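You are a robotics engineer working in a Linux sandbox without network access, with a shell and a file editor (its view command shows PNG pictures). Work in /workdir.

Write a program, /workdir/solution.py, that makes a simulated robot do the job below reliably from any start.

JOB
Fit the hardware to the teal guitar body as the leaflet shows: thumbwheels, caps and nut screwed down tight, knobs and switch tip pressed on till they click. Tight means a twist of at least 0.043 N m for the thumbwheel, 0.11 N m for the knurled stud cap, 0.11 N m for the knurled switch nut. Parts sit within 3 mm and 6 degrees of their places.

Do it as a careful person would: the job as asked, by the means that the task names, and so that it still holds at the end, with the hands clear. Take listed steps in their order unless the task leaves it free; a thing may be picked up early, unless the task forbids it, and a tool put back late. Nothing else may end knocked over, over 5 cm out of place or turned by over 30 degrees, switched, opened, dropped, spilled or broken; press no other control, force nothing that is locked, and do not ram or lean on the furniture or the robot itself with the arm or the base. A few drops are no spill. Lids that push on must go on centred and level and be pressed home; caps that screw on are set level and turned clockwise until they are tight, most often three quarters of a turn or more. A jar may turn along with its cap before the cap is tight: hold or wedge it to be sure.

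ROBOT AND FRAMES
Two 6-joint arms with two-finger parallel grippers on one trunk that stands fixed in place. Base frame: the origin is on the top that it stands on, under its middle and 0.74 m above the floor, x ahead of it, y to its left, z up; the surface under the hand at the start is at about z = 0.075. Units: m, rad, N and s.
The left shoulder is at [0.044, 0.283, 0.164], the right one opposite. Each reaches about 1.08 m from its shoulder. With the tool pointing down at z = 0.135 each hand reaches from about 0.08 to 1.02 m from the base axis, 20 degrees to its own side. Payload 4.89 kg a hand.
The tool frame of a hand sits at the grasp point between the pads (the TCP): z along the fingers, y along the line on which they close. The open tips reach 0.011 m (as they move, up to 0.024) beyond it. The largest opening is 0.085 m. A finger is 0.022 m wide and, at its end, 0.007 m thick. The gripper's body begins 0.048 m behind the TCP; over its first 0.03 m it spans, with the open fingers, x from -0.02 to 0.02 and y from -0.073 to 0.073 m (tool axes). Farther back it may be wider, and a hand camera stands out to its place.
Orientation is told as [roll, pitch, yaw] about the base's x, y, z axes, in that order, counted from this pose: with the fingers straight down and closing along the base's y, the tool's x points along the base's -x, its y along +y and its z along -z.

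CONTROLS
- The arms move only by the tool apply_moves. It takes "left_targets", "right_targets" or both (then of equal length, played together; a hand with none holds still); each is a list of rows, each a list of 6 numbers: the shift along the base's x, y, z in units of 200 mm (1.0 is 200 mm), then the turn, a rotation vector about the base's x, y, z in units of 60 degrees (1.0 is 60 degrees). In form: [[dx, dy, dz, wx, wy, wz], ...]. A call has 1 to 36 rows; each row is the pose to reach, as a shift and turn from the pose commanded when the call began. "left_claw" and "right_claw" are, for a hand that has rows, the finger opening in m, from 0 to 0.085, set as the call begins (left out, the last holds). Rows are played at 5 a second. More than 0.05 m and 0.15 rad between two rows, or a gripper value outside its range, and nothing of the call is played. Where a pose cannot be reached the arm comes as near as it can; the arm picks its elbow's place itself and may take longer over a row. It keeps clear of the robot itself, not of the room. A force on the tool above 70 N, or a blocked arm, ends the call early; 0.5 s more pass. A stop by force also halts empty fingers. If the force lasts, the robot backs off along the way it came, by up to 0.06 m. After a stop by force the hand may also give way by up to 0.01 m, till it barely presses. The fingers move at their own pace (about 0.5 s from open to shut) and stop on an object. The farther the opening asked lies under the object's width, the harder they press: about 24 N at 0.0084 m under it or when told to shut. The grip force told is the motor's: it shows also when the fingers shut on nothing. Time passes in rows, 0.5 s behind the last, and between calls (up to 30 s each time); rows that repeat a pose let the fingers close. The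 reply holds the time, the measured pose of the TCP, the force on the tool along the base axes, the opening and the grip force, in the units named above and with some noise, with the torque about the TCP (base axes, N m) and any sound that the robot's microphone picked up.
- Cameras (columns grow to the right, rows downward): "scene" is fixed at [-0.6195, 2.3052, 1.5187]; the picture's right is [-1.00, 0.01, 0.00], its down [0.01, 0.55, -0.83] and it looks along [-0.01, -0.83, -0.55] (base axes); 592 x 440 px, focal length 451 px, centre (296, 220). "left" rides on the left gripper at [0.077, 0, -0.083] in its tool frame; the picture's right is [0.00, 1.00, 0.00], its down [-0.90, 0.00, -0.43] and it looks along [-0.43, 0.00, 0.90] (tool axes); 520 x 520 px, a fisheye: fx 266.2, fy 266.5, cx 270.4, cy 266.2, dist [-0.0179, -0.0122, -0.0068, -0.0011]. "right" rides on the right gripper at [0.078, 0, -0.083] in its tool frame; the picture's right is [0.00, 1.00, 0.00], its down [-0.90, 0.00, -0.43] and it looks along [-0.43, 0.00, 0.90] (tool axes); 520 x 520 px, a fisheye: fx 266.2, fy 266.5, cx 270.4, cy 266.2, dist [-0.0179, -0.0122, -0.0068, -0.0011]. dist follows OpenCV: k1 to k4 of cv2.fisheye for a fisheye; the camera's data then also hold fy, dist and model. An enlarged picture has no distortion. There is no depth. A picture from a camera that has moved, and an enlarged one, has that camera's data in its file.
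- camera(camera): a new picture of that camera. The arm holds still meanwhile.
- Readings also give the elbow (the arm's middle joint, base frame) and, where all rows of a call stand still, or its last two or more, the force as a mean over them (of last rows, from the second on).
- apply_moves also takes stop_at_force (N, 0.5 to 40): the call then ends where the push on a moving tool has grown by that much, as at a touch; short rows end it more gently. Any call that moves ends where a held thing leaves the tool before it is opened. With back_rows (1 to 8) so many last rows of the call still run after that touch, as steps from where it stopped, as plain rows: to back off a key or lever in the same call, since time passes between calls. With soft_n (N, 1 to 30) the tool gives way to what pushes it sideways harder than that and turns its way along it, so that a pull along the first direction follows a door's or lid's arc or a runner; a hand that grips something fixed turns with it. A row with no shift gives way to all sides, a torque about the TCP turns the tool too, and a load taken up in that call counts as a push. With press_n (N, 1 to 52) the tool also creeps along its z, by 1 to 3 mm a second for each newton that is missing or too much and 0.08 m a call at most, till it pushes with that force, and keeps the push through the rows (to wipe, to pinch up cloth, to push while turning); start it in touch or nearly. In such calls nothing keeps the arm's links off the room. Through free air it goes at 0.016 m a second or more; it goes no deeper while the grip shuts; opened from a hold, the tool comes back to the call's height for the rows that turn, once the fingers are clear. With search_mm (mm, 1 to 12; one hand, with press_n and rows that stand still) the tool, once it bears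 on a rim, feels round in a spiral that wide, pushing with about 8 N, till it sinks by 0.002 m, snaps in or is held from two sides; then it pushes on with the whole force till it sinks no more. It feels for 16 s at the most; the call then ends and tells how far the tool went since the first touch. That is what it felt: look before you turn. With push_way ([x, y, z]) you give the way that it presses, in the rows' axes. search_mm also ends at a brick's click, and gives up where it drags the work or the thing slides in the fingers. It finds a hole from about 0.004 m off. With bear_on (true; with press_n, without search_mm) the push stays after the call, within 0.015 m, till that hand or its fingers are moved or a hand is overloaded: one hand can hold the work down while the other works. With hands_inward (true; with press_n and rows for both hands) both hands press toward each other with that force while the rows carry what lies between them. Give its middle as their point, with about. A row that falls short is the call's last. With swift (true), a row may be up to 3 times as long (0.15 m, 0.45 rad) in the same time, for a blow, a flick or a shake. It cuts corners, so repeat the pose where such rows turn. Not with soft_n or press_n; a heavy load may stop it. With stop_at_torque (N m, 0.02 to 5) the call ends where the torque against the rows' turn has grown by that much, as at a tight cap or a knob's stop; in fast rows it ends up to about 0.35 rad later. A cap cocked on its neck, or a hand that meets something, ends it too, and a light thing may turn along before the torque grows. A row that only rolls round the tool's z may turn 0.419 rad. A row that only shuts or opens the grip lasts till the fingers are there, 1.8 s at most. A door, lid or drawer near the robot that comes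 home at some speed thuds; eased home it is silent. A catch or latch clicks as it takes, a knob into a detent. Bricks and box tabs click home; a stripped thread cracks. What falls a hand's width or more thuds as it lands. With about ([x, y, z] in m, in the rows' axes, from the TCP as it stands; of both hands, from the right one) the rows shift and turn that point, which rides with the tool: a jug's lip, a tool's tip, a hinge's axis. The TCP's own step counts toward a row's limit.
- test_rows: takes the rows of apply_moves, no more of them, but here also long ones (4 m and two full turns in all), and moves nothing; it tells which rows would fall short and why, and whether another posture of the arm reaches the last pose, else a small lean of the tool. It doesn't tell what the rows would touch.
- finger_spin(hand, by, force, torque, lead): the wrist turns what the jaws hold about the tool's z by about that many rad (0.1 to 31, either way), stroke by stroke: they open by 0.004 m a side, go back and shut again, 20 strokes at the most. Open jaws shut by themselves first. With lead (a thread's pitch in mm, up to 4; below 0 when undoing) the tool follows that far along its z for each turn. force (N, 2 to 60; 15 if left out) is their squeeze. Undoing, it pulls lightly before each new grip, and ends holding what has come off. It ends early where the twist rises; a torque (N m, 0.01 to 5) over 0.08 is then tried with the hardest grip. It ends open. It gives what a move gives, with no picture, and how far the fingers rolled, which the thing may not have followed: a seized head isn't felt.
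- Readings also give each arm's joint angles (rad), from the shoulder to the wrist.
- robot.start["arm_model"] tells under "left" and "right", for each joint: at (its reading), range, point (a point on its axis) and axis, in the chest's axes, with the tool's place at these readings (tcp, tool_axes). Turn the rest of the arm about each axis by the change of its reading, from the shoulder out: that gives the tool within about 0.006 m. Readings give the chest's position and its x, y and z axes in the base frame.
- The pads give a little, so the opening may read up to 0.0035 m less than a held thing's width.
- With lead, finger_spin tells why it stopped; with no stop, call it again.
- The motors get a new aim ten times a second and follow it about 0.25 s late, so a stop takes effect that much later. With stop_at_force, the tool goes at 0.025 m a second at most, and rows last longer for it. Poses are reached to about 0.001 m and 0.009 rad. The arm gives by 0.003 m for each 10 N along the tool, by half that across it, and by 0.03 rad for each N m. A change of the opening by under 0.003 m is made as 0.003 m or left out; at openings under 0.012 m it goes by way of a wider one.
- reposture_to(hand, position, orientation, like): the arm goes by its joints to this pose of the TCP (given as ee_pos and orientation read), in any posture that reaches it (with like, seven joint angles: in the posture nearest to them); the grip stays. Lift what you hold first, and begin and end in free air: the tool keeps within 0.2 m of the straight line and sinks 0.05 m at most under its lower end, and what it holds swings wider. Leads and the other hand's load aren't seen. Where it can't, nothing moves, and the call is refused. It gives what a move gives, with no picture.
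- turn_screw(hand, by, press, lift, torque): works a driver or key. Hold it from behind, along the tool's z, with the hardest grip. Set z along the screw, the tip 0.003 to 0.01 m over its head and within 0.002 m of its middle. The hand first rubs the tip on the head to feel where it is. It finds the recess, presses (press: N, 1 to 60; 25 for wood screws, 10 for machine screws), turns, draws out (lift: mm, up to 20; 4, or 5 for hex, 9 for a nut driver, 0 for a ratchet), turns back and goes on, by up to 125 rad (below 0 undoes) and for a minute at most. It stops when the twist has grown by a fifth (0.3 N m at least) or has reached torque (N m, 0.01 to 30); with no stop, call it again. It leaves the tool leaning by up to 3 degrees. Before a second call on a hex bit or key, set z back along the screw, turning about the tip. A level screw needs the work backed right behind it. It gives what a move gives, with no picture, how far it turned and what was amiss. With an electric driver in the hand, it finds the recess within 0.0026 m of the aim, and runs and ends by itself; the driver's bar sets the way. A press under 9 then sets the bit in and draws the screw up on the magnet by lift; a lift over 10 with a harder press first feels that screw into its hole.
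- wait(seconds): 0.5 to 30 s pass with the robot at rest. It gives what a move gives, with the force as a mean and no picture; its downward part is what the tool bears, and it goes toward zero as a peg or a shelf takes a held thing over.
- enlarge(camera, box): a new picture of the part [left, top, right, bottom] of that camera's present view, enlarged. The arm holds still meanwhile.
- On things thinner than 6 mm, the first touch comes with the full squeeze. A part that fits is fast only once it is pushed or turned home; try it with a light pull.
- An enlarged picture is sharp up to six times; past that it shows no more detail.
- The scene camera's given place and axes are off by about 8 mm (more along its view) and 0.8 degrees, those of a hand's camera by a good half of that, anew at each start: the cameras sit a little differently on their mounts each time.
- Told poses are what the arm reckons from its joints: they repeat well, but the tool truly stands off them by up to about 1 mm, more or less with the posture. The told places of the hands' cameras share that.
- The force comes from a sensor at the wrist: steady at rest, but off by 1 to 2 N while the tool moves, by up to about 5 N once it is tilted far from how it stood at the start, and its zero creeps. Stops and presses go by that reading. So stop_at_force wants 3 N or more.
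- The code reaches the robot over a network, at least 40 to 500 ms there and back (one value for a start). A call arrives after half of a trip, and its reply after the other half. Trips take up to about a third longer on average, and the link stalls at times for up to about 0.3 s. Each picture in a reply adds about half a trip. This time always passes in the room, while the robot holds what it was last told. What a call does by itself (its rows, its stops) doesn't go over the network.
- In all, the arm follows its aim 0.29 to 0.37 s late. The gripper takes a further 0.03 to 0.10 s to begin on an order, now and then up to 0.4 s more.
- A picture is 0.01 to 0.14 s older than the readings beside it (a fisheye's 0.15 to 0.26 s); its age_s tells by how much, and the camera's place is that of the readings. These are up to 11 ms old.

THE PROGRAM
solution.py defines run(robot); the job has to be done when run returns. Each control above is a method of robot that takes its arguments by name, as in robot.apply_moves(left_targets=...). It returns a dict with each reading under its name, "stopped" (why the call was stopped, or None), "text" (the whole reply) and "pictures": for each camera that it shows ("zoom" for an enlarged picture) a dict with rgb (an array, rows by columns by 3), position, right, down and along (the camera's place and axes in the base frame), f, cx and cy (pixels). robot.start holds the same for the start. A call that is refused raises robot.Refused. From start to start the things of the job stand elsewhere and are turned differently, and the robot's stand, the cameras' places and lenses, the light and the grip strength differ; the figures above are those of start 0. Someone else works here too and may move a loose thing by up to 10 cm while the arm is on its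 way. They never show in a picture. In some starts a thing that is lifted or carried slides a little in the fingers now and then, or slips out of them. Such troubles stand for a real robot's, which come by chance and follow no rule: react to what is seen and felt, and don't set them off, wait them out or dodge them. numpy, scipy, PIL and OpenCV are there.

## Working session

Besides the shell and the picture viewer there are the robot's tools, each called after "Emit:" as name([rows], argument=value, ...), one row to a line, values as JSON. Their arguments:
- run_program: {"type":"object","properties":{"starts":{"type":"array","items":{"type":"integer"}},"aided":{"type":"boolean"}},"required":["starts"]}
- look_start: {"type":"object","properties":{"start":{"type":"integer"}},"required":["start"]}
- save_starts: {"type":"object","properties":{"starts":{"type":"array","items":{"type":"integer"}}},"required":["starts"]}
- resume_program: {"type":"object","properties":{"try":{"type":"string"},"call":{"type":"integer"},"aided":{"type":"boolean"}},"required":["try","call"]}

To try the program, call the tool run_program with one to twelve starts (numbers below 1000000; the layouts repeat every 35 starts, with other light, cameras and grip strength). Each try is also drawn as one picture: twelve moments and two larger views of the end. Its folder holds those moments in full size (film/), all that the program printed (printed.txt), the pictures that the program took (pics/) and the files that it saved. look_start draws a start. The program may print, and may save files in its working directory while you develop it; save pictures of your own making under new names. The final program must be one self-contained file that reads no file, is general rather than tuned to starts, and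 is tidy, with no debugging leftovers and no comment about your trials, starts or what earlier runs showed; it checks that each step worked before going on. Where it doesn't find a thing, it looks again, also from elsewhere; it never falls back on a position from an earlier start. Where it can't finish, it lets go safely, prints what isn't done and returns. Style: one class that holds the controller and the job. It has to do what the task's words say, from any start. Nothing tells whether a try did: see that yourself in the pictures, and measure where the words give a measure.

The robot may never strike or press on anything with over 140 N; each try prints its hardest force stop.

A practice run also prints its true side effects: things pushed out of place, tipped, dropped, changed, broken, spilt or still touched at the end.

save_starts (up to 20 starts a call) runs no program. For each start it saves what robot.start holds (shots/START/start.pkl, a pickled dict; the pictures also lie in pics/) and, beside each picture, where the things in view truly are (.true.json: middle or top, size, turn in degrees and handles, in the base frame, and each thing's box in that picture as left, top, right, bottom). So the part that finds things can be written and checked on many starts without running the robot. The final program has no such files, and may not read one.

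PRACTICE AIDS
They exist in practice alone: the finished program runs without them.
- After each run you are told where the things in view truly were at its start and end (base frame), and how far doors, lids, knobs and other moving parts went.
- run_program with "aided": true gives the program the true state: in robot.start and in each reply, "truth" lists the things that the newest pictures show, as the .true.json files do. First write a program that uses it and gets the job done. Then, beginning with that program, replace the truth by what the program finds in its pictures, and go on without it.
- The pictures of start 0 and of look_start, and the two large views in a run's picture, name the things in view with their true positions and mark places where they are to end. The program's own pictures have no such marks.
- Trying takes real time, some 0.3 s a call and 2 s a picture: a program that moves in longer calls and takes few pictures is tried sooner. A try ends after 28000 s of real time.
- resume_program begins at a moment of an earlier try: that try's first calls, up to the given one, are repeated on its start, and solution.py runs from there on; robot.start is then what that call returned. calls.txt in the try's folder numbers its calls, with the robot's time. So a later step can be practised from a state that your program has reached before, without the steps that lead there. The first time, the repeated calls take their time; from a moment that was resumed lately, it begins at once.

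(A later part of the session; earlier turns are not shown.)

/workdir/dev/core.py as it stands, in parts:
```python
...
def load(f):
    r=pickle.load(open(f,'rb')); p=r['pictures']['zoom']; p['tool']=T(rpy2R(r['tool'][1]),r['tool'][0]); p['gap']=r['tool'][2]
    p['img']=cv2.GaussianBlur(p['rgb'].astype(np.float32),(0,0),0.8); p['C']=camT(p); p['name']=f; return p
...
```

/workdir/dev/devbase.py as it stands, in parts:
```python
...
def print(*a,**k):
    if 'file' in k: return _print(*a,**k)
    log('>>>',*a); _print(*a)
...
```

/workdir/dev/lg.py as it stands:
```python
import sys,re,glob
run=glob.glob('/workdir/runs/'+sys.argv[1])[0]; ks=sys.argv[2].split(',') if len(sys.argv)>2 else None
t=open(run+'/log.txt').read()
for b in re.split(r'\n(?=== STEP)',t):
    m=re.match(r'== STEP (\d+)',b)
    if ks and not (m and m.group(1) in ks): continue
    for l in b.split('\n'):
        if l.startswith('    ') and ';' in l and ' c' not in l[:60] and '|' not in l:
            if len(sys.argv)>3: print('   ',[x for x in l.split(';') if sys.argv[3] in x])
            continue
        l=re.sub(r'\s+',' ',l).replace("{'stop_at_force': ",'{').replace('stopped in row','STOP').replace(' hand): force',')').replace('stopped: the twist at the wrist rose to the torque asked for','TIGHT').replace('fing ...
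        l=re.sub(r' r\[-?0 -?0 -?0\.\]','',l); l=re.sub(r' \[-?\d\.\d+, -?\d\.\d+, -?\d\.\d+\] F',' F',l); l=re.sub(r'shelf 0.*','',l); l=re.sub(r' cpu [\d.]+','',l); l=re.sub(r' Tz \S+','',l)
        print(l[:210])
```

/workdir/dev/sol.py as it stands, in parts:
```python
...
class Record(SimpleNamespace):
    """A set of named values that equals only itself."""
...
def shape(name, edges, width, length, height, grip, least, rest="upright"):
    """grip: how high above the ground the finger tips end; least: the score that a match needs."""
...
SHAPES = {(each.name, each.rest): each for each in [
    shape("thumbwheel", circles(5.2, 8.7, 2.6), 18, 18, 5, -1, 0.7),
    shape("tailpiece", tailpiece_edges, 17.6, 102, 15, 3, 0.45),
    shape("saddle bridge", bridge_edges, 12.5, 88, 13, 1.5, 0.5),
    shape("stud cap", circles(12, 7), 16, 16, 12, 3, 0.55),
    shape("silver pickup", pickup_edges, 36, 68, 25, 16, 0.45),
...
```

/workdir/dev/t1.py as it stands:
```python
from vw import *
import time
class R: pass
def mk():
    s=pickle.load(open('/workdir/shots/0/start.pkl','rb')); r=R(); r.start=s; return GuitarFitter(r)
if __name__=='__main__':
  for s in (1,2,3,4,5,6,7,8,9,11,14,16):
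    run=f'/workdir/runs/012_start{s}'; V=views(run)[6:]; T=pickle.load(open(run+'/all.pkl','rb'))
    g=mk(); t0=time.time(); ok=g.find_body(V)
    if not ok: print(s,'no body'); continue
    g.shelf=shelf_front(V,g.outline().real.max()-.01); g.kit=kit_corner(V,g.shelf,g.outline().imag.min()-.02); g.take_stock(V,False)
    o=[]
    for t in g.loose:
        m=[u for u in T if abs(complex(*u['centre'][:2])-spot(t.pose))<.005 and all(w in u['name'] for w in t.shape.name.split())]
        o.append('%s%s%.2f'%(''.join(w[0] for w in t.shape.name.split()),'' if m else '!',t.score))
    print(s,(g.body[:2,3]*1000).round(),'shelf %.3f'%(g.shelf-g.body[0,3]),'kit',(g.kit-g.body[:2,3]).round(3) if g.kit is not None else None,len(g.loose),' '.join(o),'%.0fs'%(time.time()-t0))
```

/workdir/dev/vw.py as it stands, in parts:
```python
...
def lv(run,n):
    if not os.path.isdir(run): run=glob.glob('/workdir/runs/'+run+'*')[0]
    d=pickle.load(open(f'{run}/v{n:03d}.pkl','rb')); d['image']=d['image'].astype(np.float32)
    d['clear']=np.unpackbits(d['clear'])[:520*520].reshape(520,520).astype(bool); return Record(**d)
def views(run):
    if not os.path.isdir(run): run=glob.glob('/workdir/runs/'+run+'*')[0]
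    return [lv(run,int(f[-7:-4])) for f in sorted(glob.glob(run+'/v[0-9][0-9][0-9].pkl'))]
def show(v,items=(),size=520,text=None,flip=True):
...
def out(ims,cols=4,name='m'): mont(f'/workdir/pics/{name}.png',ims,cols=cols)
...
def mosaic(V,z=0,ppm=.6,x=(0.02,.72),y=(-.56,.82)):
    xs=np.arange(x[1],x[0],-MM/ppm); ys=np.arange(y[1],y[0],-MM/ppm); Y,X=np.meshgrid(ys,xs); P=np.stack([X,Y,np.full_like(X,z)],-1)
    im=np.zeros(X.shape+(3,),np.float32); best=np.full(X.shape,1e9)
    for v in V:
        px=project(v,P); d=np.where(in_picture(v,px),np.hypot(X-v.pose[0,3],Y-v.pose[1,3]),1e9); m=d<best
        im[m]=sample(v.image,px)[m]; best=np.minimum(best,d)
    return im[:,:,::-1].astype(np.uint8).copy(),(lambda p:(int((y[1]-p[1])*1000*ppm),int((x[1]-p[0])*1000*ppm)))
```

View /workdir/pics/m.png

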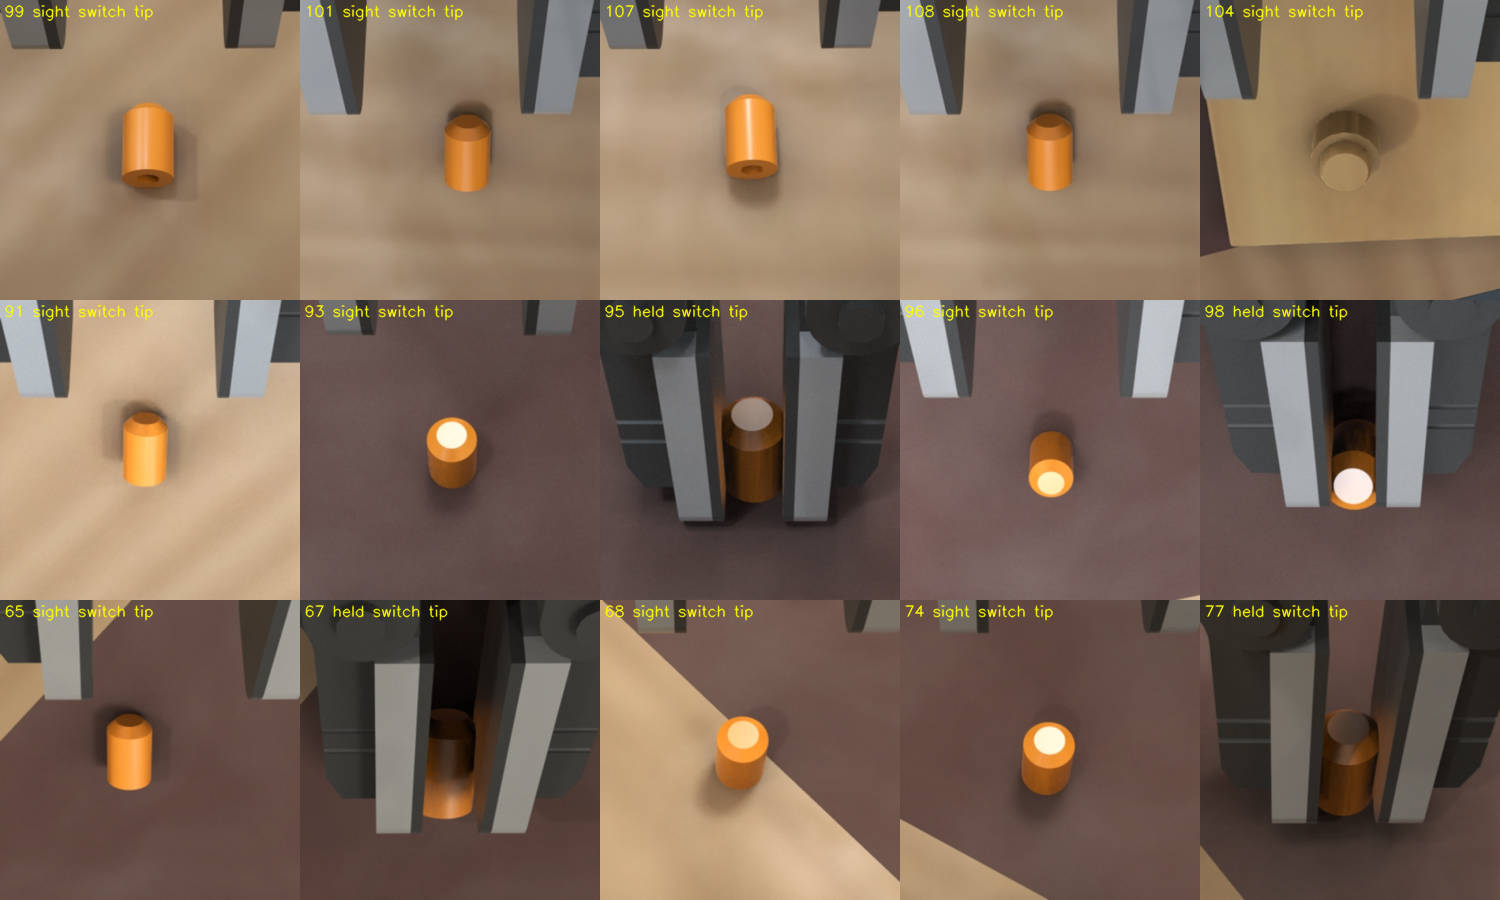

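```bash
cd /workdir && python3 dev/lg.py 017_start0 8,9,15,16 zzz | grep -B3 -A2 ">>>" | cut -c1-170; python3 dev/lg.py 017_start3 7 zzz | grep -B6 -A5 ">>>" | cut -c1-170; python3 dev/lg.py 017_start16 13,14,15,16 knob | cut -c1-170 | grep -vE "^ (\{14|\{5|shut)" | head -60
```

```text
 sight v33 pickup ring upright False [438.2 347.6 0.] r[0 0 40.] d [0 0.] q []
stock v35 
    []
>>> Trying again: the pickup ring is not where it was seen.
 go left [398.4 380.9 23.5] y-0.73 t0.00 gap 58 room 30.0 tests 1 
 sight v36 pickup ring upright True [397.8 381. 0.] r[0 0 48.3] d [-0.7 0.] q ['1.00']
--
 sight v135 black knob upright False [400.1 -269.9 0.] d [0 0.] q []
stock v137 
    []
>>> Trying again: the black knob is not where it was seen.
 go right [268.9 -238.9 27.7] y0.00 t0.00 gap 37 room 30.0 tests 1 
 sight v138 black knob upright True [269.6 -238.9 0.] d [0.7 0.1] q ['0.90']
--
 shut goal [382.3 221.8 100.5] c664 t1336 [382. 221.7 99.7] F [-0.3, 1.1, -0.2] gap 0.0 g20 | 
 {26} goal [382.3 221.8 72.1] c666 t1344 [382.4 222.2 85.5] F [-0.3, 0.4, 1.3] gap 0.0 g14 | heard: snap STOP 26 (right)
 inspect v144 [-0.1 0.3 3.4] q0.81
>>> Not done: switch nut, switch tip.

 go left [447.9 465.7 38.8] y-0.31 t0.00 gap 48 room 30.0 tests 1 
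 sight v23 black pickup upright True [448.6 465.6 0.] r[0 0 71.8] d [0.7 -0.1] q ['1.00']
 {5} goal [448.6 465.6 38.8] c98 t181 [448.3 465.6 38.5] F [0.0, -0.2, 0.1] gap 48.4 g0 | 
 shut goal [448.6 465.6 38.8] c99 t183 [448.3 465.6 38.6] F [0.2, -0.4, -0.2] gap 0.0 g26 | 
stock v25 
    []
>>> Trying again: the fingers did not get round the black pickup.
 go left [356.5 491.8 38.8] y-0.31 t0.00 gap 48 room 30.0 tests 1 
 sight v26 black pickup upright True [356.1 491.5 0.] r[0 0 71.8] d [-0.5 -0.4] q ['1.00']
 {5} goal [356.1 491.5 38.8] c115 t220 [355.5 491.2 38.4] F [-0.2, -0.3, 0.0] gap 48.4 g0 | 
 shut goal [356.1 491.5 38.8] c116 t222 [355.5 491.1 38.6] F [-0.2, -0.4, 0.5] gap 36.0 g34 | 
 held v27 [-0.8 -0.1 38.4] d [-0.5 -0.3 0.2] r[0 0 0.1] q1.00
== STEP 13 gold knob call 399 t799
 go right [400.8 5.2 27.7] y0.63 t0.00 gap 37 room 30.0 tests 1 
 sight v82 gold knob upright True [401.3 5.1 0.] d [0.4 -0.1] q ['0.78']
 held v83 [-0.4 -0.1 27.8] d [0.6 0.5 0.] q0.97
 go right [358.1 278.6 74.6] y0.99 t0.00 gap 32 room 11.4 tests 1 
 held v84 [-0.4 -0.1 27.8] d [0 0 -0.] q0.92
 site v85 [359.8 279.6 42.] r[0 0 -89.8] d [1.4 0.9] coarse [1.4 0.9] q0.83
 {4} goal [359.5 279.4 72.6] c416 t828 [359.8 279.8 74.1] F [0.3, 0.2, 0.7] gap 24.0 g40 | STOP 17 (right)
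 held v86 [-0.4 -0.1 27.8] d [0 0 -0.] q0.94
 go right [359.8 279.6 69.7] y0.99 t0.00 gap 32 room 6.5 tests 1 
 inspect v87 [-0.1 -0.2 4.5] q0.73
 {26} goal [359.8 279.6 72.1] c426 t845 [360.1 280.1 85.1] F [-0.6, 0.2, 1.6] gap 0.0 g30 | heard: snap STOP 28 (right)
 inspect v88 [-0.3 0.1 3.7] q0.76
== STEP 14 gold knob call 429 t849
 go right NONE tests 0 
 go right [575.9 -141. 25.4] y2.01 t1.05 gap 32 room 2.8 tests 1 
 sight v89 gold knob upright True [582.5 -154.3 0.] d [0.2 0.3] q ['0.78']
 held v90 [-13.8 0 26.2] d [0.4 -0.2 -0.] q0.85
 put_down
 go right [449.9 -111.6 25.] y0.91 t1.05 gap 32 room 15.7 tests 1 
 {3.5} goal [449.9 -111.6 23.] c444 t894 [450.1 -111. 24.8] F [-2.4, 1.0, -0.1] gap 24.3 g39 | STOP 15 (right)
 go right [440 -124.2 27.7] y-1.61 t0.00 gap 37 room 12.5 tests 1 
 sight v91 gold knob upright True [440.2 -124. 0.] d [0.2 0.2] q ['0.84']
 held v92 [-1.1 -0.1 28.3] d [-0.5 0.4 -0.] q0.92
 go right [331. 328.3 75.1] y-0.83 t0.00 gap 32 room 11.9 tests 10 ['right hand would fall short: row 5, 6 (row 5: the arm would meet the other arm; short by 0.023 m and 
 held v93 [-1.2 -0.1 28.3] d [0 0 -0.] q0.89
 site v94 [332.2 327.7 42.] r[0 0 -89.8] d [0.5 0.2] coarse [0.5 0.2] q0.72
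 {4} goal [331.5 328.5 73.1] c473 t933 [331.6 329.2 84.3] F [-0.7, 0.2, 0.4] gap 24.3 g40 | STOP 8 (right)
 {'press_n': 7, 'search_mm': 3, 'push_way': [0, 0, -1]} goal [331.5 328.5 84.3] c474 t938 [332.2 328. 74.4] F [-1.2, 0.1, 0.8] gap 24.3 g40 | the right tool went since th
 held v95 [-1.2 0 28.3] d [-0.1 0.1 -0.] q0.92
 go right [332.2 327.7 69.7] y-0.83 t0.00 gap 32 room 6.5 tests 10 ['right hand would fall short: row 2, 3, 4 (row 2: the arm would meet the other arm; short by 0.0 m and
 inspect v96 [0.1 0.2 4.5] q0.89
 {26} goal [332.2 327.7 72.1] c493 t957 [332.5 328.2 85.1] F [-0.6, 0.3, 1.3] gap 0.0 g30 | heard: snap STOP 29 (right)
 inspect v97 [0.2 0.1 3.3] q0.89
== STEP 15 black knob call 496 t960
 go right [232.1 -146.7 27.7] y0.31 t0.00 gap 37 room 21.7 tests 5 ['right hand would fall short: row 2, 3, 4, 5, 6 (row 2: the arm would meet the other arm; short by 0.2
 sight v98 black knob upright True [232.8 -145.9 0.] d [0.7 0.8] q ['0.91']
 held v99 [-0.1 -0.1 27.9] d [-0.3 0.2 0.] q0.94
 go right [354. 375.9 74.7] y-0.51 t0.00 gap 32 room 11.5 tests 1 
 held v100 [-0.1 -0.1 27.9] d [0 0 0.] q0.92
 site v101 [354.3 375.6 42.] r[0 0 -89.8] d [0.3 -0.2] coarse [0.3 -0.2] q0.72
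 {4} goal [354.3 375.7 72.7] c517 t992 [354.6 376.6 83.7] F [-0.5, 0.5, 0.7] gap 24.8 g40 | STOP 8 (right)
 {'press_n': 7, 'search_mm': 3, 'push_way': [0, 0, -1]} goal [354.3 375.7 83.7] c518 t997 [354.6 375. 74.] F [-0.5, 0.1, 1.8] gap 24.8 g40 | the right tool went since the
 held v102 [-0.2 -0.1 27.9] d [0 0.1 -0.] q0.93
 go right [354.3 375.6 69.7] y1.06 t0.00 gap 32 room 6.5 tests 1 
 inspect v103 [-0.1 0.2 4.3] q0.76
 {26} goal [354.3 375.6 72.1] c528 t1016 [354.1 375.5 85.1] F [-0.4, 0.1, 1.9] gap 0.0 g30 | heard: snap STOP 29 (right)
 inspect v104 [-0.3 -0.2 3.1] q0.77
== STEP 16 black knob call 531 t1020
 go right NONE tests 0 
 go right NONE tests 0 
 go left NONE tests 1 
>>> Trying again: there is no way to take the black knob.
 go right NONE tests 0 
 go right NONE tests 0 
 go left NONE tests 0 
>>> Trying again: there is no way to take the black knob.
 go right NONE tests 0 
 go right NONE tests 0 
 go left NONE tests 0 
```

```bash
cd /workdir/dev && cat >> t1.py <<'E'
def snap(run,k):
    d=pickle.load(open(glob.glob('/workdir/runs/'+run)[0]+'/snap_%02d.pkl'%k,'rb')); g=mk()
    for a in ('mount','aim','body','shelf','kit','board','working'): setattr(g,a,d[a])
    g.loose=[Record(shape=SHAPES[a],pose=p,score=s) for a,p,s in d['loose']]
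    for s,(a,b) in zip(g.steps,d['steps']): s.on,s.done=a,b
    return g
E
python3 - <<'E'
from t1 import *
g=snap('017_start16',16); print(g.kit,g.shelf,g.body[:2,3],g.board[:2,3],[(t.shape.name,(t.pose[:2,3]*1000).round().tolist()) for t in g.loose])
ims=[show(lv(r,n),size=300) for r,n in (('017_start0',59),('017_start0',63),('017_start2',55),('017_start3',59),('017_start16',62))]
im,f=mosaic(views('017_start16')[6:16],ppm=1.0,x=(.25,.7),y=(-.55,.05))
out(ims,5); cv2.imwrite('/workdir/pics/m2.png',im)
E
```

```text
[ 0.29 -0.16] 0.6267496313562524 [0.45 0.27] [ 0.55 -0.05] [('tailpiece', [404.0, 564.0]), ('saddle bridge', [202.0, 356.0]), ('black knob', [467.0, -169.0]), ('stud cap', [397.0, -90.0]), ('stud cap', [169.0, 52.0]), ('thumbwheel', [577.0, -85.0]), ('thumbwheel', [580.0, -25.0]), ('switch tip', [320.0, -35.0])]
```

View /workdir/pics/m.png

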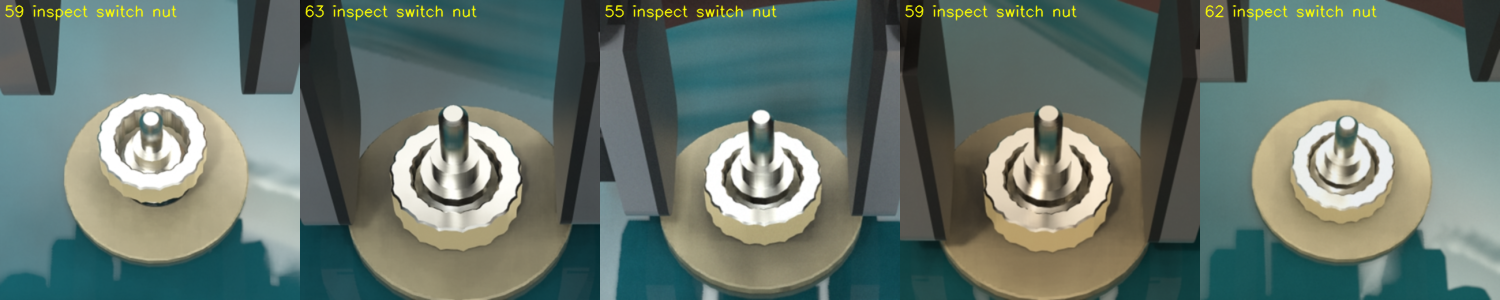

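View /workdir/pics/m2.png

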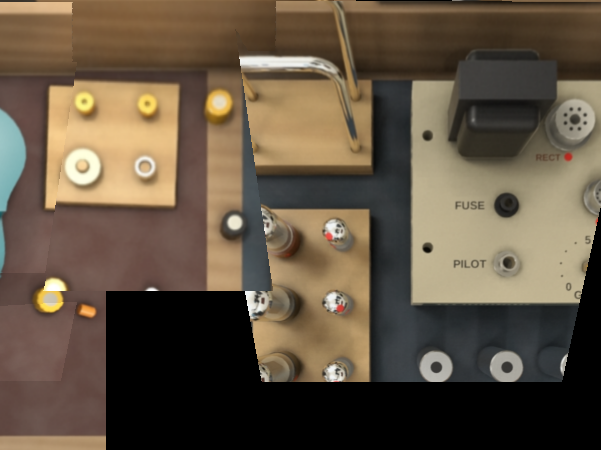

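```bash
cd /workdir && wc -l src/*.py dev/*.py && cat src/00* 2>/dev/null; ls src
```

```text
   249 src/10_geometry.py
   180 src/20_parts.py
   244 src/30_vision.py
   284 src/50_control.py
   179 src/60_find.py
   291 src/70_job.py
    45 dev/ba1.py
    21 dev/ba2.py
    24 dev/ba3.py
    30 dev/ba4.py
    27 dev/ba5.py
    33 dev/ba6.py
    23 dev/ba7.py
    52 dev/ba8.py
    76 dev/base.py
    20 dev/c1.py
    11 dev/c2.py
    72 dev/core.py
    14 dev/d1.py
    11 dev/d2.py
    35 dev/d3.py
    96 dev/devbase.py
    21 dev/dry.py
    31 dev/e1.py
    48 dev/e2.py
    27 dev/e3.py
    15 dev/e4.py
    16 dev/e5.py
    23 dev/e_dry.py
    16 dev/e_late.py
    28 dev/e_reach.py
    53 dev/elib.py
    15 dev/g1.py
     6 dev/g2.py
     2 dev/g3.py
    26 dev/g4.py
    19 dev/g5.py
    17 dev/geo.py
     2 dev/layouts.py
    13 dev/lg.py
    18 dev/mont.py
     1 dev/none.py
    12 dev/p1.py
    20 dev/p2.py
    25 dev/pf.py
  1427 dev/sol.py
    22 dev/t1.py
     7 dev/t2.py
    27 dev/t3.py
    16 dev/t4.py
     9 dev/t5.py
    23 dev/t6.py
    39 dev/vw.py
  4041 total
10_geometry.py
20_parts.py
30_vision.py
50_control.py
60_find.py
70_job.py
```

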